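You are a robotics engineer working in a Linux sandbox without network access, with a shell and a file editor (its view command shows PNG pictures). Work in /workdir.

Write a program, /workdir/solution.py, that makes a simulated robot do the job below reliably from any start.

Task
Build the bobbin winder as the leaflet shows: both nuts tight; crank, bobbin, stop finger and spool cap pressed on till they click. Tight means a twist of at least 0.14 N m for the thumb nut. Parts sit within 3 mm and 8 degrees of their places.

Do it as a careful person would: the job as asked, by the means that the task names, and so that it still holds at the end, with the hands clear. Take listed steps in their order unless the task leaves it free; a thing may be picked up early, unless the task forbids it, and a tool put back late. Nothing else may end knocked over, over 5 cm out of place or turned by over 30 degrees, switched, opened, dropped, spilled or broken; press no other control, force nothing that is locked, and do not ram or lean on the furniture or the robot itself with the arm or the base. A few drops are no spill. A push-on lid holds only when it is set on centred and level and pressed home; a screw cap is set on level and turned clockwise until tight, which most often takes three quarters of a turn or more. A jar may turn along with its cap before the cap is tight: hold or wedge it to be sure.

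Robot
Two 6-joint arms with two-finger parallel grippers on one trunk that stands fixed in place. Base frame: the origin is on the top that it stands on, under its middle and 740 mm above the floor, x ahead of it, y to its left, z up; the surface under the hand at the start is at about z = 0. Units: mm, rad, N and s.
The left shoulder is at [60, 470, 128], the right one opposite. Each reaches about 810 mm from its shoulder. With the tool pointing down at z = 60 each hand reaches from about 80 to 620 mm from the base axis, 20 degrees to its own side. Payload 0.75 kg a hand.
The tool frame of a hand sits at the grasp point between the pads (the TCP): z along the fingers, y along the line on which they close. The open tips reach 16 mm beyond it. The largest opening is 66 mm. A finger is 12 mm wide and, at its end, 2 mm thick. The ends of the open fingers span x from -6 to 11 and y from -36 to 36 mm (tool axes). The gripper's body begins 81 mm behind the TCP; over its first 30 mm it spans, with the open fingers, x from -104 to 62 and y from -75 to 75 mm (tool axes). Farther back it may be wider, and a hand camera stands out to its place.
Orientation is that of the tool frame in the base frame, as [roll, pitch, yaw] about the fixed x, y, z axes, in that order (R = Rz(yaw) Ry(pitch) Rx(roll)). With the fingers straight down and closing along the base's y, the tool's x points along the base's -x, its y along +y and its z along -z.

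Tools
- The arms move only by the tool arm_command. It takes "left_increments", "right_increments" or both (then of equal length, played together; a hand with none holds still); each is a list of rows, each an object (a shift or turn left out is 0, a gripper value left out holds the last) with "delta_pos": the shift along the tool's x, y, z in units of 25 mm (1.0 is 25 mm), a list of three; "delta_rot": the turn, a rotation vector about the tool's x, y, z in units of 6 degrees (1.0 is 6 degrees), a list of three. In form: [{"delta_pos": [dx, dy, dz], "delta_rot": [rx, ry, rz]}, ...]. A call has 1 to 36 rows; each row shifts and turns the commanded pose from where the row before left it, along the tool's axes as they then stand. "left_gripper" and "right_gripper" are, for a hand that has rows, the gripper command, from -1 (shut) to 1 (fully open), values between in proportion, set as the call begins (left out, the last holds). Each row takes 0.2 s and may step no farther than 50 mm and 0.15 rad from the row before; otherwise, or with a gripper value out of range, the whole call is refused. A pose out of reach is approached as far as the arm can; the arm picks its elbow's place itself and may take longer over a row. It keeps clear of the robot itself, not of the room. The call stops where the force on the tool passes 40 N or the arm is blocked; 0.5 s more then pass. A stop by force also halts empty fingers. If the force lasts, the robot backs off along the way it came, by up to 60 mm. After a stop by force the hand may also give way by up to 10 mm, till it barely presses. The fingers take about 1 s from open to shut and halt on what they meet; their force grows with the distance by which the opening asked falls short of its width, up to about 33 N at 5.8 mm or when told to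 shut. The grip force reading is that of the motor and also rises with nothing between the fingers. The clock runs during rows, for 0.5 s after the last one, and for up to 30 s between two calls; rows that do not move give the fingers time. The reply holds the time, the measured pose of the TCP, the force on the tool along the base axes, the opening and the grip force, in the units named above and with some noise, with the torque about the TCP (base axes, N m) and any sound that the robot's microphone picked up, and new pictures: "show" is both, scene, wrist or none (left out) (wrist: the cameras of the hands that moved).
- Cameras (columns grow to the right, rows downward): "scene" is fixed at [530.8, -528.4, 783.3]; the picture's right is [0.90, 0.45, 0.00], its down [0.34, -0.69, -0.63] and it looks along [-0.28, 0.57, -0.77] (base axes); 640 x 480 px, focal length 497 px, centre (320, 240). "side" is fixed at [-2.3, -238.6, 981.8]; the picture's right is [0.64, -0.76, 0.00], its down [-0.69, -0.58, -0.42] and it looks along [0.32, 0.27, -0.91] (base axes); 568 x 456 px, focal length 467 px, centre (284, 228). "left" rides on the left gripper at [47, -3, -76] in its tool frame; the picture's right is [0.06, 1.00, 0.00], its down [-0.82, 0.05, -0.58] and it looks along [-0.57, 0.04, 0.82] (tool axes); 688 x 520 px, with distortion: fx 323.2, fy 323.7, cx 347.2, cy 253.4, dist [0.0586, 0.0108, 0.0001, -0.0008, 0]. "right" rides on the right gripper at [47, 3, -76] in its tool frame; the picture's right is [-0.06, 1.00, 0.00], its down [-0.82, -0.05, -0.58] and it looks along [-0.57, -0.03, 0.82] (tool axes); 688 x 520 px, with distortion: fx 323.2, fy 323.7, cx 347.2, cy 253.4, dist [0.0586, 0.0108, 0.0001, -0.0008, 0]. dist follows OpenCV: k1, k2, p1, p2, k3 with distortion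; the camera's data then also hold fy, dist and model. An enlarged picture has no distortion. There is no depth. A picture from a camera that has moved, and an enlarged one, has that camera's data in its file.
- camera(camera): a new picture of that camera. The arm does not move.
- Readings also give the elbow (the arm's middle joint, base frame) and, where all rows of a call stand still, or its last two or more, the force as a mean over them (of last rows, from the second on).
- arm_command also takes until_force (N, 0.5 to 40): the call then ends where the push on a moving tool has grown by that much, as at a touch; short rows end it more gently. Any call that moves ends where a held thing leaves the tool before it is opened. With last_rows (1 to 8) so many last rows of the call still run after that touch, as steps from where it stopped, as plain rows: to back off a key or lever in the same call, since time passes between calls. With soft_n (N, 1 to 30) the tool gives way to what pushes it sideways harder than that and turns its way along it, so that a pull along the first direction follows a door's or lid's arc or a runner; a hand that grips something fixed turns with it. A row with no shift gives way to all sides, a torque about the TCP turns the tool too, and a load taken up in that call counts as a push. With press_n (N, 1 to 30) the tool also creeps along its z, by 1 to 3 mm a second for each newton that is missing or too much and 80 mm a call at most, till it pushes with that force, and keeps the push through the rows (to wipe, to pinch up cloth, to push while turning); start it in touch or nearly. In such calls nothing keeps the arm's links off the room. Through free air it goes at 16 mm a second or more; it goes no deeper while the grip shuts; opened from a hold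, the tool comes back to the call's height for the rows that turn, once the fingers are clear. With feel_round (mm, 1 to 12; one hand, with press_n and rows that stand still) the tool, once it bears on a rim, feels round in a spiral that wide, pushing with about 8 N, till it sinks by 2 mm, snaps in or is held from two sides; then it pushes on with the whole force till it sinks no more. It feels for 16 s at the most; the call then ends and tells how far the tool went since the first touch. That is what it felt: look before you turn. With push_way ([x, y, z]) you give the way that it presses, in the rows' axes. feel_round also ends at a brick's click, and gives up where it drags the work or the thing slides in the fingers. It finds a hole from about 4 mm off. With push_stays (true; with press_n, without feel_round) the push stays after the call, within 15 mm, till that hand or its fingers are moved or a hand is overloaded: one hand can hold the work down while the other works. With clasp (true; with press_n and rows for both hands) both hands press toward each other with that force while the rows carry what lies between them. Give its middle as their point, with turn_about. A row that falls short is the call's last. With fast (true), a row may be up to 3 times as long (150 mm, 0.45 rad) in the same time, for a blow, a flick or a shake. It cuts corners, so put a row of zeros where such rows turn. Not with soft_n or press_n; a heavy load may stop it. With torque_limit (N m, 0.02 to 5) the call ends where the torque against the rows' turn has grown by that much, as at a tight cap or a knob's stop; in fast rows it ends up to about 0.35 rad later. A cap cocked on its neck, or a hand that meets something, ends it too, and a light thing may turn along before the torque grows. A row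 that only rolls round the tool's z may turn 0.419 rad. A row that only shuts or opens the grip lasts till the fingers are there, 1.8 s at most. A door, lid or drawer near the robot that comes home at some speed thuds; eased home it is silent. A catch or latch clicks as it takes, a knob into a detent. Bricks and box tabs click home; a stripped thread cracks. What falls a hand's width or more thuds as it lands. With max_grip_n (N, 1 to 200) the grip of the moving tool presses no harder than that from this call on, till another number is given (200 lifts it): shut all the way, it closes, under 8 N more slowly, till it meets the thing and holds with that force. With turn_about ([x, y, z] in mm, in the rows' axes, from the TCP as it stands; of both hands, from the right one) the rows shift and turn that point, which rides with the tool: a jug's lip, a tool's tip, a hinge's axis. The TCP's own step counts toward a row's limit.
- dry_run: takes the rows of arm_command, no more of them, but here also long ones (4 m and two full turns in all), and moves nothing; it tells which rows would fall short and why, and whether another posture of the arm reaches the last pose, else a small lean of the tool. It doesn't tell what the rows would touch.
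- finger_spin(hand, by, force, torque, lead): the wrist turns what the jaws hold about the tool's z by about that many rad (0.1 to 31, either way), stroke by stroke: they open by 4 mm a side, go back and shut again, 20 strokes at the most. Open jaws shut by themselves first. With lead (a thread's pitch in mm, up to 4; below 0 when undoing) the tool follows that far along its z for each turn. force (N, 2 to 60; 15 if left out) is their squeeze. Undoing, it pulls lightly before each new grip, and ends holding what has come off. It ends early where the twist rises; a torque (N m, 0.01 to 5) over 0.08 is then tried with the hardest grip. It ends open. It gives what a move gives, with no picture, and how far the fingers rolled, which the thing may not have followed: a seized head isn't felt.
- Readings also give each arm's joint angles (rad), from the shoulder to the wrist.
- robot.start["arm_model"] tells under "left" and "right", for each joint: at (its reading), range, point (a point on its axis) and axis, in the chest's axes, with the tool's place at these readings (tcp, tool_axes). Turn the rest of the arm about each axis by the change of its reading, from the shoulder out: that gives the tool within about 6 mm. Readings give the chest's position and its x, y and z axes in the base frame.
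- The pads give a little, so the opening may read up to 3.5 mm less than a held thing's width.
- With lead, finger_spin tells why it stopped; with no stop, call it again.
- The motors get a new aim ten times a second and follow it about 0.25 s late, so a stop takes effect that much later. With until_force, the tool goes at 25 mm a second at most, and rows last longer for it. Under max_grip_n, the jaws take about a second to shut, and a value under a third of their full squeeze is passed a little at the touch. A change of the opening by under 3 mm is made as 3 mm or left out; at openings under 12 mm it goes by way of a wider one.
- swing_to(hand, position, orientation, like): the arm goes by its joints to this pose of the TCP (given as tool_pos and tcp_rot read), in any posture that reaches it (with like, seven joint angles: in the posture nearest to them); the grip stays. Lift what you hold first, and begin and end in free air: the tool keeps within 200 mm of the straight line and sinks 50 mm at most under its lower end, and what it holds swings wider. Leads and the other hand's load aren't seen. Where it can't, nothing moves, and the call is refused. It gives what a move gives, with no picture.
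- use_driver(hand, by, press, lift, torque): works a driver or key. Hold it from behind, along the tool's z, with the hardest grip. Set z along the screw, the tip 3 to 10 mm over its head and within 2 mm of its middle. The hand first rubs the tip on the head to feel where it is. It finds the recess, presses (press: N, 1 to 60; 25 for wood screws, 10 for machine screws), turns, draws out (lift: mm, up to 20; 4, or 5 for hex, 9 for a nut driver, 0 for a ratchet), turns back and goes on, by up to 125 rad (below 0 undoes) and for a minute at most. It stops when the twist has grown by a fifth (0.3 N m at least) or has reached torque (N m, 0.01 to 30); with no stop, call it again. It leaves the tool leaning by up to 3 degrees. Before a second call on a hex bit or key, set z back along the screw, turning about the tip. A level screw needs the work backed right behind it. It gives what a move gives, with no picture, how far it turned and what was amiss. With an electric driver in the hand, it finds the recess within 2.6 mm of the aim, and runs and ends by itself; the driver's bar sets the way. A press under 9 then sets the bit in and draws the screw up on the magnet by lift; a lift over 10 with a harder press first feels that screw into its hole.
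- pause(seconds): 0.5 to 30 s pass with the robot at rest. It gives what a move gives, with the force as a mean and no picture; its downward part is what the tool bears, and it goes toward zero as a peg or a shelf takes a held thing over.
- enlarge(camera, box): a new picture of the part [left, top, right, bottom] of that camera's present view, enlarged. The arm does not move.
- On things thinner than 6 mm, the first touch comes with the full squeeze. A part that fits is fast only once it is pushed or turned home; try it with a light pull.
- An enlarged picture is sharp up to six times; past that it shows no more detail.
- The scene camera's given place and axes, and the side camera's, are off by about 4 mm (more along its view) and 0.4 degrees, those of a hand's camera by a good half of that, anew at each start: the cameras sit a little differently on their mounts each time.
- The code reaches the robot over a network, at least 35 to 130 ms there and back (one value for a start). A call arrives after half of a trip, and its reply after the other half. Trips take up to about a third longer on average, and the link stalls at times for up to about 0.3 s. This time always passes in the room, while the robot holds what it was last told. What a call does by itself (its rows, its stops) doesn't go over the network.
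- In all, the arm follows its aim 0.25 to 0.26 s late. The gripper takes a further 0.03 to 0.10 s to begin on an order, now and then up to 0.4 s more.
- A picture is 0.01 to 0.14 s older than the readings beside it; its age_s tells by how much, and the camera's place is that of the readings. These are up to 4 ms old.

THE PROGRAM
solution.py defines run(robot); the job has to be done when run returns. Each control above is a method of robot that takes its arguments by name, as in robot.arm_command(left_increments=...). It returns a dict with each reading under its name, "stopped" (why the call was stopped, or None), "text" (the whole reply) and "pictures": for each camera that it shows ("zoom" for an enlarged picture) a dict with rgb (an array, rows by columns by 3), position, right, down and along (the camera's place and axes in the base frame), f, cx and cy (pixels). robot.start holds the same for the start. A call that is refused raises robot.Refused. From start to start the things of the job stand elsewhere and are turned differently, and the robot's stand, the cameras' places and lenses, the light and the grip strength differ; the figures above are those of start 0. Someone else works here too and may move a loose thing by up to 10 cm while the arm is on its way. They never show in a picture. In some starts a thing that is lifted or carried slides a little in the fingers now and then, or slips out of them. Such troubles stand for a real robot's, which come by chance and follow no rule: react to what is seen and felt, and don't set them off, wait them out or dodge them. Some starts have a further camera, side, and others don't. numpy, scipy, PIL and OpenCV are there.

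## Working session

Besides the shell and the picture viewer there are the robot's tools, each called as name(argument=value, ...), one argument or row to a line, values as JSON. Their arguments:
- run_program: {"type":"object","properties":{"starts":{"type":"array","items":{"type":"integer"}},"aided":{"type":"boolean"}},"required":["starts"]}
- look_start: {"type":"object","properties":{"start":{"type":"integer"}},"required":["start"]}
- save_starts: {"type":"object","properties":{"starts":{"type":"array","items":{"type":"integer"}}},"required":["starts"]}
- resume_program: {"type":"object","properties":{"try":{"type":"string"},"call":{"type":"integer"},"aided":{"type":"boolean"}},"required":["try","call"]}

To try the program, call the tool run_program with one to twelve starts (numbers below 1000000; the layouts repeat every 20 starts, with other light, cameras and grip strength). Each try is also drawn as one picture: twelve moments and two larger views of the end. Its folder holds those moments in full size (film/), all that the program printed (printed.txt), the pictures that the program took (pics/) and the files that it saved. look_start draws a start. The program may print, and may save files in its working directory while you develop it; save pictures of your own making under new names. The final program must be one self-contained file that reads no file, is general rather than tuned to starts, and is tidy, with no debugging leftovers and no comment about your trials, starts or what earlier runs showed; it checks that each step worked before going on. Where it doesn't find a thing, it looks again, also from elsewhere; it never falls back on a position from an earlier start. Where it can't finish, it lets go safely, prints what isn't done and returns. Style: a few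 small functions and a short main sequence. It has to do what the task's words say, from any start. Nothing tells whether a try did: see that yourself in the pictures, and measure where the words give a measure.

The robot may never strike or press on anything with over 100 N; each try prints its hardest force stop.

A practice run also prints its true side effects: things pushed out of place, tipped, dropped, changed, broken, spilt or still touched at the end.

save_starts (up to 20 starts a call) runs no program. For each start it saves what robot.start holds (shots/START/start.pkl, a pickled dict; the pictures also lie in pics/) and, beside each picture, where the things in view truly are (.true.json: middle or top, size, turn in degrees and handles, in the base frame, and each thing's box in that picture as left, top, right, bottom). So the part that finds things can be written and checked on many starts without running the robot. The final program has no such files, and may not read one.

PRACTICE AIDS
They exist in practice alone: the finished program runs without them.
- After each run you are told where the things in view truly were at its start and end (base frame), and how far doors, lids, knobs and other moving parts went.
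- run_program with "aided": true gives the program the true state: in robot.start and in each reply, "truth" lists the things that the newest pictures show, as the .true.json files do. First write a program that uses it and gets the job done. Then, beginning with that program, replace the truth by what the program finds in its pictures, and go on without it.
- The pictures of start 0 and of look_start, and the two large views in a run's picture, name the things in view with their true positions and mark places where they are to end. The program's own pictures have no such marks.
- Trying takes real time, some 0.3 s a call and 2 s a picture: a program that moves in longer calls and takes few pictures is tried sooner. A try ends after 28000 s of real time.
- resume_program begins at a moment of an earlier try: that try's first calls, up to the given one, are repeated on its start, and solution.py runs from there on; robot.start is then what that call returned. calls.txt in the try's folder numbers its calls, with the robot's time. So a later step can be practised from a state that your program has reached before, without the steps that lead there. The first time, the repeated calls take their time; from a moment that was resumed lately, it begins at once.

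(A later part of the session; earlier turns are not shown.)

```bash
cd /workdir; cat src/00_head.py src/10_geom.py src/20_shapes.py src/30_view.py src/40_parts.py
```

```text
"""Builds the bobbin winder in the order of its leaflet."""
from collections import namedtuple
from itertools import islice, product

import cv2
import numpy as np
from numpy.linalg import norm
from scipy.ndimage import gaussian_filter1d
from scipy.optimize import least_squares
from scipy.spatial.transform import Rotation

# ------------------------------------------------------------------ poses (4 x 4, mm)

UP = np.array([0.0, 0.0, 1.0])


def pose(at=(0, 0, 0), turn=(0, 0, 0)):
    """Pose from a position and a rotation vector or matrix."""
    T = np.eye(4)
    turn = np.asarray(turn, float)
    T[:3, :3] = turn if turn.ndim == 2 else cv2.Rodrigues(turn)[0]
    T[:3, 3] = at
    return T


def upright(x, y, z=0.0, yaw=0.0):
    return pose((x, y, z), (0, 0, yaw))


def lifted(T, height):
    return pose((0, 0, height)) @ T


def inv(T):
    return pose(-T[:3, :3].T @ T[:3, 3], T[:3, :3].T)


def apply(T, points):
    return np.asarray(points, float) @ T[:3, :3].T + T[:3, 3]


def rotvec(R):
    return Rotation.from_matrix(R[:3, :3]).as_rotvec()


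def nudged(T, step, pivot=None):
    """T shifted by step[:3] and turned by step[3:] about a pivot, in the outer frame."""
    pivot = T[:3, 3] if pivot is None else np.asarray(pivot, float)
    return pose(pivot + step[:3], step[3:]) @ pose(-pivot) @ T


def gap(A, B):
    """The step that nudges pose B onto pose A."""
    return np.r_[A[:3, 3] - B[:3, 3], rotvec(A[:3, :3] @ B[:3, :3].T)]


def yaw_of(T):
    return np.arctan2(T[1, 0], T[0, 0])


def tilt_of(T):
    return np.arccos(np.clip(T[2, 2], -1, 1))


def askew(T):
    """Whether a pose is neither upright nor upside down."""
    return abs(T[2, 2]) < 0.985


def wrap(angle):
    return (angle + np.pi) % (2 * np.pi) - np.pi


def unit(v):
    return v / np.maximum(norm(v, axis=-1, keepdims=True), 1e-9)
# ------------------------------------------------------------------ shapes

# A solid is a profile of (radius, height) swept round an upright axis, or round a rectangle
# of half sides hx, hy, in a frame of its own if it has one. A shape is a list of solids.
Solid = namedtuple("Solid", "profile x y hx hy frame", defaults=(0, 0, 0, 0, None))
CORNERS = [(1, 1), (-1, 1), (-1, -1), (1, -1)]


def block(x, y, hx, hy, foot, top):
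    return Solid([(0, foot), (0, top)], x, y, hx, hy)


def ring(solid, radius, spacing):
    """Points round a solid at a radius of its profile, and their outward normals."""
    points, normals = [], []
    for k, corner in enumerate(CORNERS):
        a, b = (np.multiply(c, (solid.hx, solid.hy)) for c in (corner, CORNERS[(k + 1) % 4]))
        bend, run = int(np.ceil(radius * np.pi / 2 / spacing)), int(norm(b - a) / spacing)
        angles = np.r_[k + (np.arange(bend) + 0.5) / max(bend, 1), np.full(run, k + 1)] * np.pi / 2
        along = np.r_[np.zeros(bend), (np.arange(run) + 0.5) / max(run, 1)]
        normals.append(np.c_[np.cos(angles), np.sin(angles)])
        points.append(a + np.outer(along, b - a) + radius * normals[-1])
    return np.vstack(points) + (solid.x, solid.y), np.vstack(normals)


def inward(solid, points):
    return points if solid.frame is None else apply(inv(solid.frame), points)


def rims(solid, eye, spacing, outline_only):
    """The level edges of a solid that face the eye, as rows of point and tangent."""
    profile = np.array(solid.profile, float)
    faces = unit(np.diff(profile, axis=0)[:, ::-1] * (1, -1))
    faces = np.vstack([(0, -1), faces, (0, 1) if faces[-1, 0] else (-1, 0)])
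    for (radius, z), below, above in zip(profile, faces, faces[1:]):
        xy, out = ring(solid, radius, spacing)
        points = np.c_[xy, np.full(len(xy), z)]
        sight = np.c_[((eye[:2] - xy) * out).sum(1), eye[2] - points[:, 2]]
        a, b = sight @ below > 0, sight @ above > 0
        convex = below[0] * above[1] > below[1] * above[0]
        seen = a ^ b if outline_only or below @ above > 0.77 else a | b if convex else a & b
        yield np.c_[points, -out[:, 1], out[:, 0], np.zeros(len(xy))][seen]


def flanks(solid, eye, spacing):
    """The rising edges of a solid as the eye sees them, as rows of point and tangent."""
    centre = np.array([solid.x, solid.y], float)
    to_eye = eye[:2] - centre
    for (r0, z0), (r1, z1) in zip(solid.profile, solid.profile[1:]):
        if z1 - z0 < 2:
            continue
        lines = []
        if solid.hx == 0:
            grazing = (r0 + (eye[2] - z0) * (r1 - r0) / (z1 - z0)) / max(norm(to_eye), 1e-6)
            if abs(grazing) < 1:
                angles = np.arctan2(to_eye[1], to_eye[0]) + np.arccos(grazing) * np.array([1, -1])
                lines = [(r0 * out, r1 * out) for out in np.c_[np.cos(angles), np.sin(angles)]]
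        elif r0 == 0:
            half = np.array([solid.hx, solid.hy])
            lines = [(half * c, half * c) for c in CORNERS if (to_eye * c > half).any()]
        for foot, top in lines:
            yield segment(np.r_[centre + foot, z0], np.r_[centre + top, z1], spacing)


def segment(a, b, spacing):
    count = max(int(norm(b - a) / spacing), 1)
    points = a + np.outer((np.arange(count) + 0.5) / count, b - a)
    return np.c_[points, np.tile(unit(b - a), (count, 1))]


def covered(shape, eye, points):
    """Which points the shape hides from the eye, all in the shape's frame."""
    hidden = np.zeros(len(points), bool)
    for solid in shape:
        start = inward(solid, points)
        start, sight = start - (solid.x, solid.y, 0), unit(inward(solid, eye) - start) + 1e-9
        for (r0, z0), (r1, z1) in zip(solid.profile, solid.profile[1:]):
            if z1 - z0 < 1:
                continue
            r = min(r0, r1) - 0.15
            spans = [(np.array([[z0 + 0.1], [z1 - 0.1]]) - start[:, 2]) / sight[:, 2]]
            if solid.hx:
                spans += [(np.array([[-h - r], [h + r]]) - start[:, i]) / sight[:, i]
                          for i, h in enumerate((solid.hx, solid.hy))]
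            else:
                a, b = (sight[:, :2] ** 2).sum(1), (start[:, :2] * sight[:, :2]).sum(1)
                root = np.sqrt(np.maximum(b * b - a * ((start[:, :2] ** 2).sum(1) - r * r), 0))
                spans.append(np.array([-b - root, -b + root]) / a)
            spans = np.sort(spans, axis=1)
            hidden |= spans[:, 1].min(0) > np.maximum(spans[:, 0].max(0), 0.2)
    return hidden


def contour(shape, eye, spacing):
    """The visible edges of a shape. A broad slab gives its outline alone and hides nothing."""
    slabs = [solid.hx > 30 and solid.hy > 30 for solid in shape]
    rows = []
    for solid, slab in zip(shape, slabs):
        own = inward(solid, eye)
        edges = [*rims(solid, own, spacing * (1 + slab), slab), *flanks(solid, own, spacing)]
        rows += edges if solid.frame is None else [moved(solid.frame, edge) for edge in edges]
    rows = np.vstack(rows)
    return rows[~covered([solid for solid, slab in zip(shape, slabs) if not slab], eye, rows[:, :3])]


def moved(T, rows):
    return np.c_[apply(T, rows[:, :3]), rows[:, 3:] @ T[:3, :3].T]


def shifted(shape, x, z):
    step = pose((x, 0, z))
    return [solid._replace(frame=step if solid.frame is None else step @ solid.frame) for solid in shape]


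def around(points, margin):
    return np.vstack([points + (margin * x, margin * y, 0) for x, y in CORNERS])


def cloud(shape, spacing=8):
    """Points on the rims of a shape."""
    found = []
    for solid in shape:
        for radius, z in solid.profile:
            points = np.insert(ring(solid, max(radius, 0.1), spacing)[0], 2, z, axis=1)
            found.append(points if solid.frame is None else apply(solid.frame, points))
    return np.vstack(found)
# ------------------------------------------------------------------ pictures


class View:
    """A picture with its camera. Its pose T may be replaced by a better estimate."""

    def __init__(self, picture):
        rgb = picture["rgb"].astype(np.float32)
        self.rgb = rgb * np.float32(150 / max(np.percentile(rgb[::4, ::4], 90), 1))
        axes = np.stack([picture[k] for k in ("right", "down", "along")], 1)
        self.T = pose(picture["position"], Rotation.from_matrix(axes).as_matrix())
        self.f = np.array([picture["f"], picture.get("fy", picture["f"])])
        self.centre = np.array([picture["cx"], picture["cy"]]) - 0.5
        self.dist = np.array(picture.get("dist", np.zeros(5)), float)
        self.size = np.array(rgb.shape[1::-1])
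        self.blind, self.grains = np.zeros(rgb.shape[:2], bool), {}

    @property
    def eye(self):
        return self.T[:3, 3]

    def pixels(self, points):
        local = apply(inv(self.T), points)
        u = np.clip(local[..., :2] / np.maximum(local[..., 2:], 1e-3), -3, 3)
        r2 = (u * u).sum(-1, keepdims=True)
        k1, k2, p1, p2 = self.dist[:4]
        skew = r2 * (p2, p1) + 2 * u * (u @ (p2, p1))[..., None]
        return self.centre + self.f * (u * (1 + k1 * r2 + k2 * r2 * r2) + skew)

    def rays(self, pixels):
        u = (np.asarray(pixels, float).reshape(-1, 1, 2) - self.centre) / self.f
        u = cv2.undistortPoints(u, np.eye(3), self.dist).reshape(-1, 2)
        return np.c_[u, np.ones(len(u))] @ self.T[:3, :3].T

    def on_level(self, pixels, z):
        rays = self.rays(pixels)
        return self.eye + rays * (z - self.eye[2]) / np.minimum(rays[:, 2:], -1e-3)

    def sees(self, points, margin=3):
        pixels = self.pixels(points)
        inside = ((pixels > margin) & (pixels < self.size - 1 - margin)).all(-1)
        col, row = np.moveaxis(np.clip(pixels, 0, self.size - 1).round().astype(int), -1, 0)
        return inside & ~self.blind[row, col]

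    def sample(self, image, pixels):
        pixels = np.asarray(pixels, np.float32)
        return cv2.remap(image, pixels[..., 0], pixels[..., 1], cv2.INTER_LINEAR,
                         borderMode=cv2.BORDER_REPLICATE)

    def edges(self, shape, T, spacing, others=()):
        """The edges of a shape at pose T that this picture shows, past the other shapes."""
        rows = moved(T, contour(shape, apply(inv(T), self.eye), spacing))
        rows = rows[self.sees(rows[:, :3])]
        for other, at in others:
            rows = rows[~covered(other, apply(inv(at), self.eye), apply(inv(at), rows[:, :3]))]
        return rows

    def across(self, rows):
        """The pixels of edge points, and the edge's normal at each."""
        pixels = self.pixels(rows[:, :3])
        along = unit(self.pixels(rows[:, :3] + 0.1 * rows[:, 3:]) - pixels)
        return pixels, along[:, ::-1] * (1, -1)

    def steps(self, pixels, normals, reach, blur):
        """Colour steps along each normal: their distances in pixels and their weights."""
        offsets = np.arange(-reach - 3 * blur, reach + 3 * blur, 0.5 * blur)
        lines = pixels[:, None] + offsets[:, None] * normals[:, None]
        aside = blur * normals[:, None, ::-1] * (1, -1)
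        colours = sum(self.sample(self.rgb, lines + k * aside) for k in (-1, 0, 1)) / 3
        slope = 2 * norm(gaussian_filter1d(colours, 1.6, axis=1, order=1), axis=2)
        a, b, c = slope[:, :-2], slope[:, 1:-1], slope[:, 2:]
        peak = (b > a) & (b >= c) & (b > 2)
        exact = offsets[1:-1] + peak * 0.25 * blur * (a - c) / np.minimum(a - 2 * b + c, -1e-6)
        return exact, peak * b * b / (b * b + 36) * np.sqrt(b / (slope.max(1)[:, None] + 1e-6))

    def grain(self, shrink):
        """The way that edges run in the shrunk picture, as cosine and sine of the doubled angle."""
        if shrink not in self.grains:
            rgb = cv2.resize(self.rgb, None, fx=1 / shrink, fy=1 / shrink, interpolation=cv2.INTER_AREA)
            rgb = cv2.GaussianBlur(rgb, (0, 0), 0.7)
            gx, gy = cv2.Sobel(rgb, -1, 1, 0) / 8, cv2.Sobel(rgb, -1, 0, 1) / 8
            xx, xy, yy = (gx * gx).sum(2), (gx * gy).sum(2), (gy * gy).sum(2)
            self.grains[shrink] = np.dstack([xx - yy, 2 * xy]) / (xx + yy + 16)[..., None]
        return self.grains[shrink]

    def search(self, rows, shifts, step):
        """How well the edges match for each of the shifts, which lie a step apart."""
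        pixels, normals = self.across(rows)
        slope = np.stack([self.pixels(rows[:, :3] + e) - pixels for e in np.eye(3)])
        shrink = max(int(step * norm(slope[:2], axis=2).mean() / 1.5), 1)
        found = self.sample(self.grain(shrink), (pixels + np.tensordot(shifts, slope, 1) + 0.5) / shrink - 0.5)
        ways = np.c_[normals[:, 0] ** 2 - normals[:, 1] ** 2, 2 * normals[:, 0] * normals[:, 1]]
        return (found * ways).sum(2).mean(1)


Fit = namedtuple("Fit", "T share count spread")
EVIDENCE = 60  # the most independent edge points that one picture counts for


def leeway(shift, turn=0.0):
    """The steps that a fit may take, in mm and degrees along and about the axes."""
    return np.diag(np.r_[np.broadcast_to(shift, 3), np.radians(np.broadcast_to(turn, 3))])


def fit_edges(views, edges, T, free, scales=(2, 1, 0.5, 0.25), pivot=None):
    """Moves pose T till edges(view, T) lie on colour steps. The columns of free are the likely
    steps about the pivot, and scales the search widths in mm. Gives the pose, the share and
    count of edge points that found a step, and the covariance of the step."""
    pivot = T[:3, 3] if pivot is None else pivot
    start, total, found = T, np.zeros(free.shape[1]), np.zeros(0)
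    weight = np.eye(len(total))
    for scale in scales:
        terms = []
        for view in views:
            rows = edges(view, T)
            if len(rows) < 4:
                continue
            pixels, normals = view.across(rows)
            pull = np.stack([((view.pixels(rows[:, :3] + 0.01 * e) - pixels) * normals).sum(1)
                             for e in np.eye(3)], 1) / 0.01
            slope = np.c_[pull, np.cross(rows[:, :3] - pivot, pull)] @ free
            width = max(scale * np.median(norm(pull, axis=1)), 0.7)
            offsets, strength = view.steps(pixels, normals, 3 * width, max(1, width / 4))
            terms.append((slope / width, offsets / width, strength, min(1, EVIDENCE / len(rows))))
        if not terms:
            break
        step = np.zeros(len(total))
        for _ in range(8):
            weight, drive, found = np.eye(len(total)), -total, []
            for slope, offsets, strength, worth in terms:
                match = strength * np.exp(-0.5 * (offsets - (slope @ step)[:, None]) ** 2)
                match /= match.sum(1, keepdims=True) + 0.1
                found.append(match.sum(1))
                weight = weight + worth * slope.T @ (slope * found[-1][:, None])
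                drive = drive + worth * slope.T @ (match * offsets).sum(1)
            step = np.linalg.solve(weight, drive)
        total, found = total + step, np.concatenate(found)
        T = nudged(start, free @ total, pivot)
    share = found.mean() if len(found) else 0.0
    return Fit(T, share, found.sum(), free @ np.linalg.solve(weight, free.T))


def best_match(views, edges, guesses, reach, step=0.8, axes=np.eye(3)[:2]):
    """The guess and its shift along two axes with which the edges match best, and that match."""
    span = np.arange(-reach, reach + step / 2, step)
    shifts = np.stack(np.meshgrid(span, span), -1).reshape(-1, 2) @ axes
    best = guesses[0], 0.0
    for T in guesses:
        seen = [(view, edges(view, T)) for view in views]
        scores = sum(len(rows) * view.search(rows[::len(rows) // 250 + 1], shifts, step)
                     for view, rows in seen if len(rows)) / (sum(len(rows) for _, rows in seen) + 8)
        if np.max(scores) > best[1]:
            best = pose(shifts[scores.argmax()]) @ T, scores.max()
    return best

# ------------------------------------------------------------------ the kit, in the base's frame

PLAIN, RED, YELLOW, BLUE, DARK = 1, 2, 4, 8, 16
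ROW, DECK = -14.0, 16.0  # of the row of shafts, and the height of the base's top
STUDS, WIND = (-90.0, 52.0), 2.7
TIGHT = 0.18, 0.22  # N m: a nut has to take the first twist twice, or the second once
WHEEL_Y, IDLER_Y, SPINDLE_Y = -45.0, -1.5, 23.9
POST, SOCKET, BOSS = (22.0, 23.9), (32.0, 62.1), (18.0, 95.1)


def peg(y, collar, collar_top, radius, top):
    return Solid([(collar, 16), (collar, collar_top), (radius, collar_top), (radius, top - 1.5),
                  (radius - 1, top)], ROW, y)


BASE = [Solid([(12.3, 0), (14.3, 2), (14.3, 13.9), (12.2, 16)], 0, 0, 37.6, 110.6),
        *(peg(y, 7, 34.4, 3, 53) for y in STUDS),
        peg(WHEEL_Y, 5.7, 18, 3, 34), peg(IDLER_Y, 5.7, 18, 3, 43), peg(SPINDLE_Y, 4.7, 18, 2, 32),
        Solid([(5, 16), (5, 50), (2.5, 50), (2.5, 57), (1.5, 58)], *POST),
        block(*SOCKET, 7.3, 7.3, 16, 30), block(*SOCKET, 3.45, 3.45, 29.99, 30),
        Solid([(11, 16), (11, 30), (3.25, 30)], *BOSS)]


class Part:
    """A part of the kit. Its frame is at the foot of its hole. It ends at seat, and first meets
    its mate at the height entry. The fingers pinch it at that height, where it is that wide,
    with one of the yaws (any, if it is round). T is where it lies, if that is known, and misses
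    are the places where it was gone for in vain. arm is the arm that works on it, and held its
    pose in that hand since it was taken up."""

    def __init__(self, name, shape, paints, seat, entry, pinch, width, yaws=(), force=200, clicks=False):
        self.name, self.shape, self.paints = name, shape, paints
        self.seat, self.entry, self.pinch, self.width = upright(*seat), entry, pinch, width
        self.yaws, self.force, self.clicks = yaws, force, clicks
        self.points, self.lead = cloud(shape, 4), entry - seat[2]
        self.top = seat[2] + self.points[:, 2].max()
        self.stands_alone = name not in ("thread guide", "spool pin")
        self.T = self.last = self.rest = self.arm = self.hold = self.held = self.plan = None
        self.touched = self.fallen = self.free = self.fitted = False
        self.moves = self.setbacks = 0
        self.misses = []

    def place(self, T):
        self.T = T

    def lose(self, near):
        """It is not where it was. Its rest may have been moved with it, unless that was tried."""
        if self.rest and self.last is not None and norm(near - self.last) < 15:
            self.rest = None
        if self.rest:
            self.rest.place(None)
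        self.T, self.last = None, near

    @property
    def face(self):
        """The opening and the height with which the fingertips bear on its top."""
        (_, before), (radius, z) = self.shape[0].profile[-2:]
        return (0, self.top - self.seat[2, 3]) if z > before else (2 * radius + 3, before)

    def lowest(self, T):
        return apply(T, self.points)[:, 2].min()

    def grounded(self, T):
        """T, shifted so that the part rests on the table at the origin."""
        return pose((*-T[:2, 3], -self.lowest(T))) @ T

    @property
    def lying(self):
        return int(tilt_of(self.T) > 0.8)


class Rest:
    """A stand for parts, each at a distance x from its middle and a height z."""

    paints, touched, misses = PLAIN | RED | YELLOW | DARK, False, ()

    def __init__(self, name, shape, *loads):
        self.name, self.shape, self.loads, self.T = name, shape, loads, None
        for part, _, _ in loads:
            part.rest = self

    def laden(self):
        return self.shape + [solid for part, x, z in self.loads if part.rest
                             for solid in shifted(part.shape, x, z)]

    def place(self, T):
        self.T = T
        for part, x, z in self.loads:
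            if part.rest:
                part.T = T if T is None else T @ pose((x, 0, z))


def middle_of(shape, T):
    return apply(T, cloud(shape)).mean(0)


def missed(thing, place):
    return sum(norm(place - miss) < 20 for miss in thing.misses)


def turned(*profile):
    return [Solid(profile)]


def holes(z, *places):
    return [Solid([(radius, z - 0.01), (radius, z)], x) for x, radius in places]


ALONG, ACROSS = (0, np.pi), (np.pi / 2, -np.pi / 2)
WHEEL = turned((27, 0), (27, 11.4), (26.5, 11.9), (7, 11.9), (7, 39), (6, 40), (4, 40), (4, 47), (3, 48))
WHEEL += holes(11.95, (0, 21), (0, 23))
HUB = turned((14.6, 0.1), (14.6, 1.6), (14.1, 2.1), (11, 2.1), (11, 12.5), (10, 14), (3.28, 14))
HUB += holes(0.1, (0, 4.2))
TYRE = turned((15.9, 0.2), (15.9, 8.4), (15.3, 9), (12, 9), (11, 8))
SPINDLE = turned((9.05, 0.1), (9.05, 13.8), (4, 13.8), (4, 31.5), (3.5, 32), (2.87, 32), (2.87, 43.8), (1.7, 45))
PLATE = [block(0, 0, 85, 13.9, 0, 8), *holes(8, (71, 3.8), (26, 7.8), (-17.5, 3.8), (-42.9, 4.8), (-71, 3.8))]
NUT = turned((6.8, 0.7), (6.8, 4.8), (10.95, 4.8), (10.95, 12.4), (10.35, 13), (3.3, 13)) + holes(0.7, (0, 3.7))
BOBBIN = turned((10.35, 0.2), (10.35, 1.8), (9.25, 2.6), (9.25, 9.2), (10.35, 10), (10.35, 11.5), (9.85, 12),
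                (4.1, 12), (2.85, 10.8))
CRANK = [*turned((8.97, 0.5), (8.97, 11.5), (4.26, 11.5)), block(24, 0, 16, 4.6, 0.8, 6.6),
         Solid([(4, 6.6), (7.1, 12.5), (7.1, 25.5), (4.4, 29)], 33.1)]
STOP = [*turned((7, 0.3), (7, 10.5), (6.5, 11), (2.73, 11)), block(15, 0, 8.7, 2.86, 0.4, 8.6)]
EYE = [(5.3 + 1.1 * np.sin(angle), -1.1 * np.cos(angle)) for angle in np.arange(12) * np.pi / 6]
GUIDE = [block(0, 0, 3.04, 3.04, 0, 35.5), Solid(EYE, frame=pose((0, 0, 41), (0, -np.pi / 2, 0)))]
PIN = turned((3, 0.5), (3, 81), (2, 82))
FELT = turned((17, 0), (17, 4), (3.6, 4))
SPOOL = turned((15, 0), (15, 2), (14, 2), (14, 50), (15, 50), (15, 52), (4.3, 52), (3.4, 51))
CAP = turned((16, 0.4), (16, 2.5), (9.6, 2.5), (9.6, 11.5), (9.1, 12), (3.25, 12)) + holes(0.4, (0, 3.7))
PIN_REST = [block(0, 0, 75.3, 22, 0, 8), block(0, 0, 7.7, 7.7, 8, 22), Solid([(9, 8), (9, 22)], 52.3),
            Solid([(7, 8), (7, 18), (2.55, 18), (2.55, 26.5)], -52.3)]
PLATE_REST = [block(-55, 0, 6, 25, 0, 12), block(55, 0, 6, 25, 0, 12), block(0, 0, 49, 6, 0, 4)]


def kit():
    """The parts in the order of the leaflet."""
    right = -np.pi / 2
    return [Part("drive wheel", WHEEL, RED | PLAIN | YELLOW, (ROW, WHEEL_Y, 18), 34, 27, 14),
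            Part("idler hub", HUB, YELLOW, (ROW, IDLER_Y, 18), 43, 12, 22),
            Part("rubber tyre", TYRE, DARK | PLAIN, (ROW, IDLER_Y, 20.6), 32, 7.5, 32, force=4),
            Part("spindle", SPINDLE, PLAIN, (ROW, SPINDLE_Y, 18), 32, 8, 18),
            Part("bridge plate", PLATE, PLAIN, (ROW, -19, 34.4, right), 58, 4, 28, ALONG),
            *(Part("thumb nut", NUT, YELLOW, (ROW, y, 42.4), 53, 10, 22) for y in STUDS),
            Part("bobbin", BOBBIN, PLAIN | DARK, (ROW, SPINDLE_Y, 50), 63, 5.5, 21, clicks=True),
            Part("crank", CRANK, DARK | PLAIN | RED | YELLOW, (ROW, WHEEL_Y, 58, right), 66, 7, 18, ALONG, clicks=True),
            Part("stop finger", STOP, BLUE, (*POST, 50, np.pi), 58, 7, 14, ALONG, clicks=True),
            Part("thread guide", GUIDE, YELLOW | PLAIN, (*SOCKET, 16, right), 30, 27, 6, ACROSS),
            Part("spool pin", PIN, PLAIN, (*BOSS, 16), 30, 55, 6),
            Part("felt pad", FELT, RED, (*BOSS, 30), 98, 2, 34, force=4),
            Part("thread spool", SPOOL, BLUE | PLAIN | DARK, (*BOSS, 34), 98, 41, 30),
            Part("spool cap", CAP, YELLOW, (*BOSS, 87), 98, 10, 19.2, clicks=True)]
```

```bash
cd /workdir; cat src/50_arm.py src/55_bench.py
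```

```text
# ------------------------------------------------------------------ the arms

JOINTS = [0, 1, 3, 4, 5, 6]
STIFFNESS = np.array([43, 265, 227, 10, 37, 10])  # of the joints, in proportion
DOWN = np.diag([-1.0, 1.0, -1.0])
TIP = np.array([2.7, 0.0, 16.2])
# A finger's corners with the hand shut: near and far at the tip, far and near at the root, and
# outside at the tip.
FINGER = np.array([(7.4, 0, 16.3), (-2, -0.1, 16.1), (-18.3, 4.6, -29), (15.6, 19.1, -21.9),
                   (7.9, 3.1, 15.1)])


class Trouble(Exception):
    """A step did not work, and may be tried again."""


class Failure(Exception):
    """The job cannot be finished."""


def hand_at(tip, yaw, lean=0.0, roll=0.0):
    """The hand's pose with its fingertips at a point. At yaw 0 its camera looks along x; a
    positive lean points the fingers back, a positive roll to the left."""
    turn = Rotation.from_euler("ZXY", (yaw, roll, lean)).as_matrix()
    return pose(tip, turn @ DOWN) @ pose(-TIP)


def fingers(width):
    return [(FINGER + (0, width / 2, 0)) * (1, side, 1) for side in (1, -1)]


def row(T, step):
    """The row of a command that nudges the hand on from T."""
    shift, turn = step.reshape(2, 3) @ T[:3, :3]
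    return {"delta_pos": (shift / 25).tolist(), "delta_rot": (turn / np.radians(6)).tolist()}


class Arm:
    """One arm. q holds its true joint angles, aim the angles that the robot was last told, and
    root the step from where the robot reckons the arm to stand to where it does."""

    def __init__(self, robot, side):
        start, model = robot.start, robot.start["arm_model"][side]
        chest = pose(start["chest position"], np.transpose(start["chest axes"]))
        self.robot, self.side, self.sign = robot, side, 1 if side == "left" else -1
        self.zero, self.limits = np.array(model["at"])[JOINTS], np.array(model["range"])[JOINTS]
        self.points = apply(chest, model["point"])[JOINTS]
        self.axes = unit(np.array(model["axis"])[JOINTS] @ chest[:3, :3].T)
        tool_axes = Rotation.from_matrix(np.transpose(model["tool_axes"])).as_matrix()
        self.tool = chest @ pose(model["tcp"], tool_axes)
        self.shoulder, self.spin = self.points[1], np.sign(self.axes[5] @ self.tool[:3, 2])
        self.offsets, self.trim, self.read = np.zeros(6), np.zeros((2, 6)), self.zero
        self.root, self.clicked, self.adrift = np.eye(4), False, False
        self.note(start)
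        self.aim = self.read
        view = View(start["pictures"][side])
        self.given_mount = inv(self.hand) @ view.T
        self.mount = self.find_mount(view)

    def chain(self, q):
        """The hand's pose at these angles, and its step for each joint's turn."""
        T, points, axes = self.root, [], []
        for point, axis, angle in zip(self.points, self.axes, q - self.zero):
            points.append(apply(T, point))
            axes.append(T[:3, :3] @ axis)
            turn = cv2.Rodrigues(axis * angle)[0]
            T = T @ pose(point - turn @ point, turn)
        T = T @ self.tool
        return T, np.c_[np.cross(axes, T[:3, 3] - points), axes].T

    def solve(self, T, q):
        """The angles near q that bring the hand to T, or as near as they can."""
        lever = np.array([1, 1, 1, 200, 200, 200])
        for _ in range(25):
            now, slope = self.chain(q)
            miss, slope = gap(T, now) * lever, slope * lever[:, None]
            if np.abs(miss).max() < 0.01:
                break
            step = np.linalg.solve(slope.T @ slope + 4 * np.eye(6), slope.T @ miss)
            q = q + step * min(1, 0.4 / np.abs(step).max())
        return q

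    def posture(self, T):
        """The elbow-up angles for a pose, or None where it is out of easy reach."""
        was, out = self.tool[:2, 3] - self.shoulder[:2], apply(T, (0, 0, -200))[:2] - self.shoulder[:2]
        swing = wrap(np.arctan2(out[1], out[0]) - np.arctan2(was[1], was[0])) * self.axes[0, 2]
        q = np.array([wrap(self.zero[0] + swing), 0.2, 1.3, 0, 1.6, 0])
        q[5] = wrap(yaw_of(T) - yaw_of(self.chain(q)[0])) * self.axes[5, 2]
        q = self.solve(T, q)
        q[5] = wrap(q[5])
        free = np.minimum(q - self.limits[:, 0], self.limits[:, 1] - q).min() > 0.1
        easy = q[1] > -0.6 and q[2] > 0.3 and q[4] > 0.3 and abs(q[3]) < 1.5
        return q if free and easy and norm(gap(T, self.chain(q)[0])) < 0.1 else None

    @property
    def q(self):
        return self.read + self.offsets

    @property
    def hand(self):
        return self.chain(self.q)[0]

    @property
    def tips(self):
        return apply(self.hand, TIP)

    @property
    def parked(self):
        return self.hand[1, 3] * self.sign > 350 and self.hand[2, 3] > 150

    def note(self, reply):
        """Takes in the readings of a reply."""
        self.reply, self.width = reply, reply[f"{self.side}_width"]
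        self.force = np.array(reply[f"{self.side}_ft_force"])
        self.twist = reply[f"{self.side}_ft_torque"][2]
        self.clicked |= any(sound in reply.get("text", "") for sound in ("snap", "click"))
        turn = Rotation.from_euler("xyz", reply[f"{self.side}_tcp_rot"]).as_matrix()
        self.read = self.solve(self.root @ pose(reply[f"{self.side}_tool_pos"], turn),
                               np.array(reply[f"{self.side}_joint angles"])[JOINTS])
        if "out of reach" in reply.get("text", ""):
            self.aim, self.adrift = self.read - self.lag(self.q, 0), True
            log('   SHORT', self.robot.n, [l for l in reply['text'].split('\n') if 'out of reach' in l])  #dev
        if reply.get("stopped"):
            self.aim = self.read

    def sync(self):
        """Tells the robot afresh, in free air, where the hand is to be."""
        aim = self.read - self.lag(self.q, 0)
        T = inv(self.root) @ self.chain(aim)[0]
        self.note(self.robot.swing_to(
            hand=self.side, position=T[:3, 3].tolist(), like=np.insert(aim, 2, 0).tolist(),
            orientation=Rotation.from_matrix(T[:3, :3]).as_euler("xyz").tolist()))
        self.aim, self.adrift = aim, False

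    def lag(self, q, way):
        """How far friction and weight keep each joint from its aim as it moves up or down."""
        reach = norm(apply(self.chain(q)[0], (0, 0, -100))[:2] - self.shoulder[:2])
        rising, falling = self.trim + 1e-3 * np.array([[-3, 2, -2, -3.5, -3, -3.5],
                                                       [3, 0.08 * reach, 12, 3.5, 4, 3.5]])
        return (rising + falling) / 2 + way * (rising - falling) / 2

    def follow(self, path, free=True, **options):
        """Drives the joints along a path, each led by its lag. Long free moves teach the lag."""
        aims, last, way, run = [], self.q, np.zeros(6), np.zeros(6)
        for q in path:
            step = np.where(np.abs(q - last) > 1e-3, q - last, 0)
            run = np.where(step * way < 0, 0, run) + np.abs(step)
            way, last = np.where(step, np.sign(step), way), last + step
            for to in [q] if aims else [self.q, q]:
                aims.append(np.where(way, to - self.offsets - self.lag(to, way), self.aim))
        self.send(aims, **options)
        if free and self.adrift:
            self.sync()
        elif free:
            miss = np.clip(self.q - path[-1], -0.01, 0.01) * (run > 0.015)
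            self.trim += miss * (0.25 + 0.15 * np.array([way, -way]))

    def rest(self, **options):
        """Eases the shoulder and the elbow, so that the hand stays where it is."""
        eased = self.read - self.lag(self.q, 0)
        self.send([np.r_[self.aim[0], eased[1:3], self.aim[3:]]], **options)

    def hover(self, T, point, height, tolerance):
        """Comes to rest at a height from which the shoulder alone brings a point of the hand to
        its place at T. The joints stick and slip, so each is run up anew till it stops right."""
        q = self.solve(T, self.q)
        arc = np.eye(6)[1] / self.chain(q)[1][2, 1]
        self.follow([q + arc * (height + above) for above in (8, 8, 5, 2, 0)])
        self.rest()
        runs, tried = np.array([0.011, 0, 0, 0, 0.024, 0.014]), np.zeros(6, bool)
        for _ in range(12):
            hand, slope = self.chain(self.q)
            slope[:3] += np.cross(slope[3:].T, hand[:3, :3] @ point).T
            slope = slope[[0, 1, 2, 5]] * [[1], [1], [1], [50]] * [1, 1, 0, 0, 1, 1]
            miss = np.r_[apply(T, point) - apply(hand, point), 50 * gap(T, hand)[5]]
            step = np.linalg.solve(slope.T @ slope + np.diag([400, 400, 1, 1, 900, 100]), slope.T @ miss)
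            step *= min(1, 0.03 / max(np.abs(step).max(), 1e-9))
            off = (norm(slope * step, axis=0) > tolerance) & (runs > 0)
            VERBOSE and log('      hover z %.1f' % (hand[2, 3] - T[2, 3]), (norm(slope, axis=0) * step)[[0, 4, 5]])  #dev
            if not off.any():
                return
            aim = np.where(tried, self.aim + 0.6 * step, self.read + step - self.lag(self.q, 1))
            aim, tried = np.where(off, aim, self.aim), tried | off
            self.send([aim - share * runs * off for share in (1, 1, 0.5, 0.2, 0)])

    def sink(self, z, slack=0.8, firmest=5):
        """Lowers the hand by the shoulder alone to a height, and tells whether it got there.
        Where something holds it up, its aim goes at most firmest mm beyond it."""
        arc = np.eye(6)[1] / self.chain(self.q)[1][2, 1]
        beyond = 0
        while self.hand[2, 3] > z + slack and beyond < firmest:
            was = self.hand[2, 3]
            step = min(was - z + beyond, firmest + 3 - 1.5 * min(beyond, 2))
            start = np.where(arc, self.read - self.lag(self.q, 1), self.aim)
            self.send([start - arc * step * share for share in (0.2, 0.5, 0.8, 1, 1)])
            beyond = max(step - (was - self.hand[2, 3]), beyond + 0.5 * (was - self.hand[2, 3] < 0.5))
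            VERBOSE and log('      sink left %.1f beyond %.1f' % (self.hand[2, 3] - z, beyond), self.force)  #dev
        return self.hand[2, 3] <= z + slack

    def press(self, force):
        """Pushes straight down, ever harder, till it hears a click or pushes with that force."""
        slope = self.chain(self.q)[1]
        rise = slope[2] + np.cross(slope[3:].T, self.tips - self.hand[:3, 3])[:, 2]
        way = rise / STIFFNESS / (rise @ (rise / STIFFNESS))
        for _ in range(10):
            step = np.clip((force - self.force[2]) / 3.5, 1.5, 9)
            self.send([self.aim - way * step * share for share in (0.3, 0.6, 1, 1, 1)], may_stop=True)
            log('      press z %.1f' % apply(self.hand, TIP)[2], self.force, (self.read - self.aim) * 1e3, self.width)  #dev
            if self.clicked or self.reply["stopped"] or self.force[2] > force:
                return

    def send(self, aims, may_stop=False, **options):
        """Sends the aims as rows, in as many calls as they need."""
        rows, last = [], self.chain(self.aim)[0]
        for T in (self.chain(aim)[0] for aim in aims):
            step = gap(T, last)
            count = int(max(norm(step[:3]) / 48, norm(step[3:]) / 0.145)) + 1
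            for _ in range(count):
                rows.append(row(last, step / count))
                last = nudged(last, step / count)
        self.aim = aims[-1]
        for first in range(0, len(rows), 36):
            self.note(self.robot.arm_command(
                **{f"{self.side}_increments": rows[first:first + 36]}, **options))
            if self.reply["stopped"] and not may_stop:
                raise Trouble(self.reply["stopped"])

    def admits(self, T):
        """Whether the robot lets the hand come to T, and a little nearer to its own shoulder."""
        inward = (self.shoulder - T[:3, 3]) * (1, 1, 0)
        if norm(inward) > 260:
            return True
        q = self.solve(pose(6 * unit(inward)) @ T, self.posture(T)) - self.offsets
        poses = [self.chain(self.aim + share * (q - self.aim))[0] for share in np.linspace(0, 1, 5)]
        rows = [row(a, gap(b, a)) for a, b in zip(poses, poses[1:])]
        return "body" not in self.robot.dry_run(**{f"{self.side}_increments": rows})["text"]

    def line(self, q, T, pace=30):
        """Angles that take the hand from q straight to T."""
        start, end = self.chain(q)[0], self.posture(T)
        if end is None:
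            raise Trouble("out of reach")
        count = int(max(norm(T[:3, 3] - start[:3, 3]) / pace, np.abs(end - q).max() / 0.12)) + 1
        path = [q]
        for share in np.arange(1, count + 1) / count:
            turn = self.chain(q + share * (end - q))[0][:3, :3]
            path.append(self.solve(pose(start[:3, 3] + share * (T - start)[:3, 3], turn), path[-1]))
        return path[1:]

    def go(self, *poses, pace=30, **options):
        path = [self.q]
        for T in poses:
            path += self.line(path[-1], T, pace)
        self.follow(path[1:], **options)

    def rise(self, height, pace=6):
        """Lifts the hand straight up, as far as the arm allows."""
        path = [self.q]
        for share in np.linspace(0, 1, int(abs(height) / pace) + 2)[1:]:
            q = self.solve(lifted(self.hand, share * height), path[-1])
            path.append(q if q[1] > -0.9 and q[2] > 0.15 else path[-1])
        self.follow(path[1:], free=False)

    def grip(self, width, force=200):
        self.send([self.aim], max_grip_n=force, **{f"{self.side}_gripper": width / 33 - 1})

    @property
    def wrist(self):
        """How far the wrist is turned clockwise, as the hand sees it."""
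        return self.spin * self.q[5]

    def roll(self, angle, pace=0.4, **options):
        """Turns the wrist alone, and tells whether it was stopped."""
        count = int(abs(angle) / pace) + 1
        rows = [{"delta_rot": [0, 0, angle / count / np.radians(6)]}] * count
        self.aim = self.aim + np.eye(6)[5] * self.spin * angle
        self.note(self.robot.arm_command(**{f"{self.side}_increments": rows}, **options))
        return bool(self.reply["stopped"])

    def find_mount(self, view):
        """The camera's true pose in the hand, from where it sees the fingers."""
        view.T = self.given_mount
        rows = np.vstack([segment(corners[a], corners[b], 1.5)[1:-1]
                          for corners in fingers(self.width) for a, b in ((0, 1), (1, 2), (4, 3))])
        fit = fit_edges([view], lambda _, T: moved(T, rows), np.eye(4), leeway(4, 0.2),
                        (4, 3, 2, 1, 0.5, 0.3), view.eye)
        return inv(fit.T) @ view.T

    def view(self, picture):
        """A picture of this hand's camera, blind where the fingers are."""
        view, blind = View(picture), np.zeros(picture["rgb"].shape[:2], np.uint8)
        self.read = self.solve(self.root @ view.T @ inv(self.given_mount), self.read)
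        view.T = self.mount
        for (near, far, far_root, root, outer), side in zip(fingers(self.width), (60, -60)):
            corners = [far, near, outer, root, root + (1, side, 0), far_root + (0, side, -25),
                       1.45 * far_root - 0.45 * far]
            rim = np.linspace(corners, np.roll(corners, -1, 0), 6, axis=1).reshape(-1, 3)
            cv2.fillPoly(blind, [view.pixels(rim).round().astype(np.int32)], 1)
        view.blind = cv2.dilate(blind, np.ones((int(view.f[0] / 130) * 2 + 3,) * 2)) > 0
        view.T = self.hand @ self.mount
        return view

    def look(self):
        self.rest(show="wrist")
        return self.view(self.reply["pictures"][self.side])

    def zoom(self, view, points):
        """An enlarged picture of the part of a wide view that holds these points."""
        pixels = np.clip(view.pixels(points), 0, view.size)
        low, high = pixels.min(0), pixels.max(0)
        size = view.size * np.clip(((high - low + 24) / view.size).max(), 1 / 6, 0.9)
        corner = np.clip((low + high - size) / 2, 0, view.size - size)
        box = np.r_[corner, corner + size].astype(int).tolist()
        return self.view(self.robot.enlarge(camera=self.side, box=box)["pictures"]["zoom"])

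    def viewpoint(self, target, distance, *turn):
        """The pose from which the camera has a point in the clear upper part of its picture."""
        T = hand_at((0, 0, 0), *turn)
        return pose(target - apply(T @ self.mount, distance * unit(np.array([0, -0.45, 1])))) @ T

# ------------------------------------------------------------------ keeping clear of things

FIXTURES = [Solid([(51, 0), (51, 48), (47, 48), (47, 65), (34, 65), (34, 85)]), block(0, 0, 28, 28, 0, 105),
            *(Solid([(28, 0), (28, z + 20)], 24 - 0.3 * z) for z in range(100, 520, 20)),
            *(Solid([(108, 0), (108, 22), (72, 22), (72, 90), (45, 90), (45, 500)], 60, y)
              for y in (470, -470))]
LEAFLET = [block(89 + z / 4, 0, 89 - z / 4, 212, 0, z + 14) for z in range(0, 266, 14)]
# Layers of the gripper's body: back, front, half width, place along the tool, points across.
BODY = [(42, 68, 14, -64, 4), (-28, 40, 75, -78, 12), (-28, 40, 75, -108, 3), (-110, -28, 26, -95, 10),
        (-110, 38, 26, -138, 3), (-38, 38, 38, -180, 2), (-38, 38, 38, -230, 2)]
CELL, GRID_FROM, GRID_SIZE = 2, np.array([-300, -800]), (600, 800)


def hand_cloud(width):
    """Points on the fingers and on the underside of the gripper's body."""
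    z = np.r_[16:-22:-3, -22:-81:-8]
    far, near, inner, outer = (np.interp(-z, (-16, 22, 48), ends) for ends in
                               ((-2, -16, -30), (8, 16, 33), (0, 4, 5), (3, 19, 26)))
    finger = np.vstack([np.c_[x, y + width / 2, z] for x in np.linspace(far, near, 4) for y in (inner, outer)])
    body = [(x, y, z) for back, front, half, z, count in BODY
            for x in np.linspace(back, front, count) for y in np.linspace(-half, half, 2 * count)]
    return np.vstack([finger, finger * (1, -1, 1), body])


class Relief:
    """How high things stand on the table, each widened by a margin, which may be negative."""

    def __init__(self, things, margin):
        patches = []
        for shape, T in things:
            for solid in shape:
                for span in zip(solid.profile, solid.profile[1:]):
                    points = apply(T, cloud([solid._replace(profile=span)], 4 + 30 * (solid.hx > 30)))
                    cells = ((points[:, 1::-1] - GRID_FROM[::-1]) / CELL).round().astype(np.int32)
                    patches.append((points[:, 2].max(), cv2.convexHull(cells)))
        grid = np.zeros(GRID_SIZE, np.float32)
        for top, hull in sorted(patches, key=lambda patch: patch[0]):
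            cv2.fillConvexPoly(grid, hull, float(top))
        disc = cv2.getStructuringElement(cv2.MORPH_ELLIPSE, (2 * int(abs(margin) / CELL) + 1,) * 2)
        self.grid = (cv2.erode if margin < 0 else cv2.dilate)(grid, disc)

    def depth(self, points):
        """How far the points would have to rise to be clear."""
        cells = np.clip(((points[:, :2] - GRID_FROM) / CELL).round(), 0, np.subtract(GRID_SIZE, 1))
        return (self.grid[tuple(cells.astype(int).T)] - points[:, 2]).max()


def within_reach(arm, T):
    """T, shifted toward or away from the shoulder where the arm could not get there."""
    wrist = apply(T, (0, 0, -200)) - arm.shoulder
    out = norm(wrist[:2])
    limits = min(0.95 * wrist[2], 260), np.sqrt(max(598 ** 2 - wrist[2] ** 2, 0))
    return pose(np.r_[wrist[:2] * (np.clip(out, *limits) / out - 1), 0]) @ T


def route(arm, stops, relief, points, headroom):
    """Poses along straight lines through the stops, raised over what stands in the way."""
    path = [arm.q]
    for T in stops:
        path += arm.line(path[-1], T, 12)
    poses = [arm.chain(q)[0] for q in path]
    level = np.array([T[2, 3] for T in poses])
    need = level + [max(relief.depth(apply(T, points)) + headroom, 0) for T in poses]
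    need = np.where(need > level, need, 0)
    need = np.maximum(level, np.maximum(need, np.maximum(np.r_[need[1:], 0], np.r_[0, need[:-1]])))
    need = np.minimum(np.maximum.accumulate(need), np.maximum.accumulate(need[::-1])[::-1])
    return path, [pose((0, 0, rise)) @ T for T, rise in zip(poses, need - level)], need.max()


def best_route(arm, T, things, points):
    """The lowest route to T, straight or by the middle of the arm's side, with all the margin it can have."""
    vias = [pose((250, 230 * arm.sign, 76), turn[:3, :3]) for turn in (arm.hand, T)]
    vias = [via for via in vias if arm.posture(via) is not None]
    for margin in (12, 6, 0):
        relief = Relief(things, margin)
        ways = [route(arm, [T], relief, points, 14)]
        if ways[0][2] > max(T[2, 3], arm.hand[2, 3], 190) + 10:
            ways += [route(arm, [via, T], relief, points, 14) for via in vias]
        seeds, poses, top = min(ways, key=lambda way: way[2])
        if top < max(T[2, 3] + 50, arm.hand[2, 3] + 50, 300):
            return seeds, poses
    raise Trouble("no way there")


def travel(arm, T, things, load=np.zeros((0, 3)), **options):
    """Takes the hand to T, over or round the things. load holds points in the hand's frame."""
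    seeds, poses = best_route(arm, T, things, np.vstack([hand_cloud(arm.width), load]))
    poses = [arm.hand] + [within_reach(arm, raised) for raised in poses] + [T]
    seeds = [seeds[0]] + seeds + [seeds[-1]]
    steps = [gap(b, a) for a, b in zip(poses, poses[1:])]
    clock = np.r_[0, np.cumsum([max(norm(s[:3]) / 25, norm(s[3:]) / 0.12, 1e-6) for s in steps])]
    path = []
    for tick in np.linspace(0, clock[-1], int(clock[-1]) + 2)[1:]:
        k = min(np.searchsorted(clock, tick), len(steps)) - 1
        share = (tick - clock[k]) / (clock[k + 1] - clock[k])
        path.append(arm.solve(nudged(poses[k], share * steps[k]), seeds[k]))
    arm.follow(path, **options)
```

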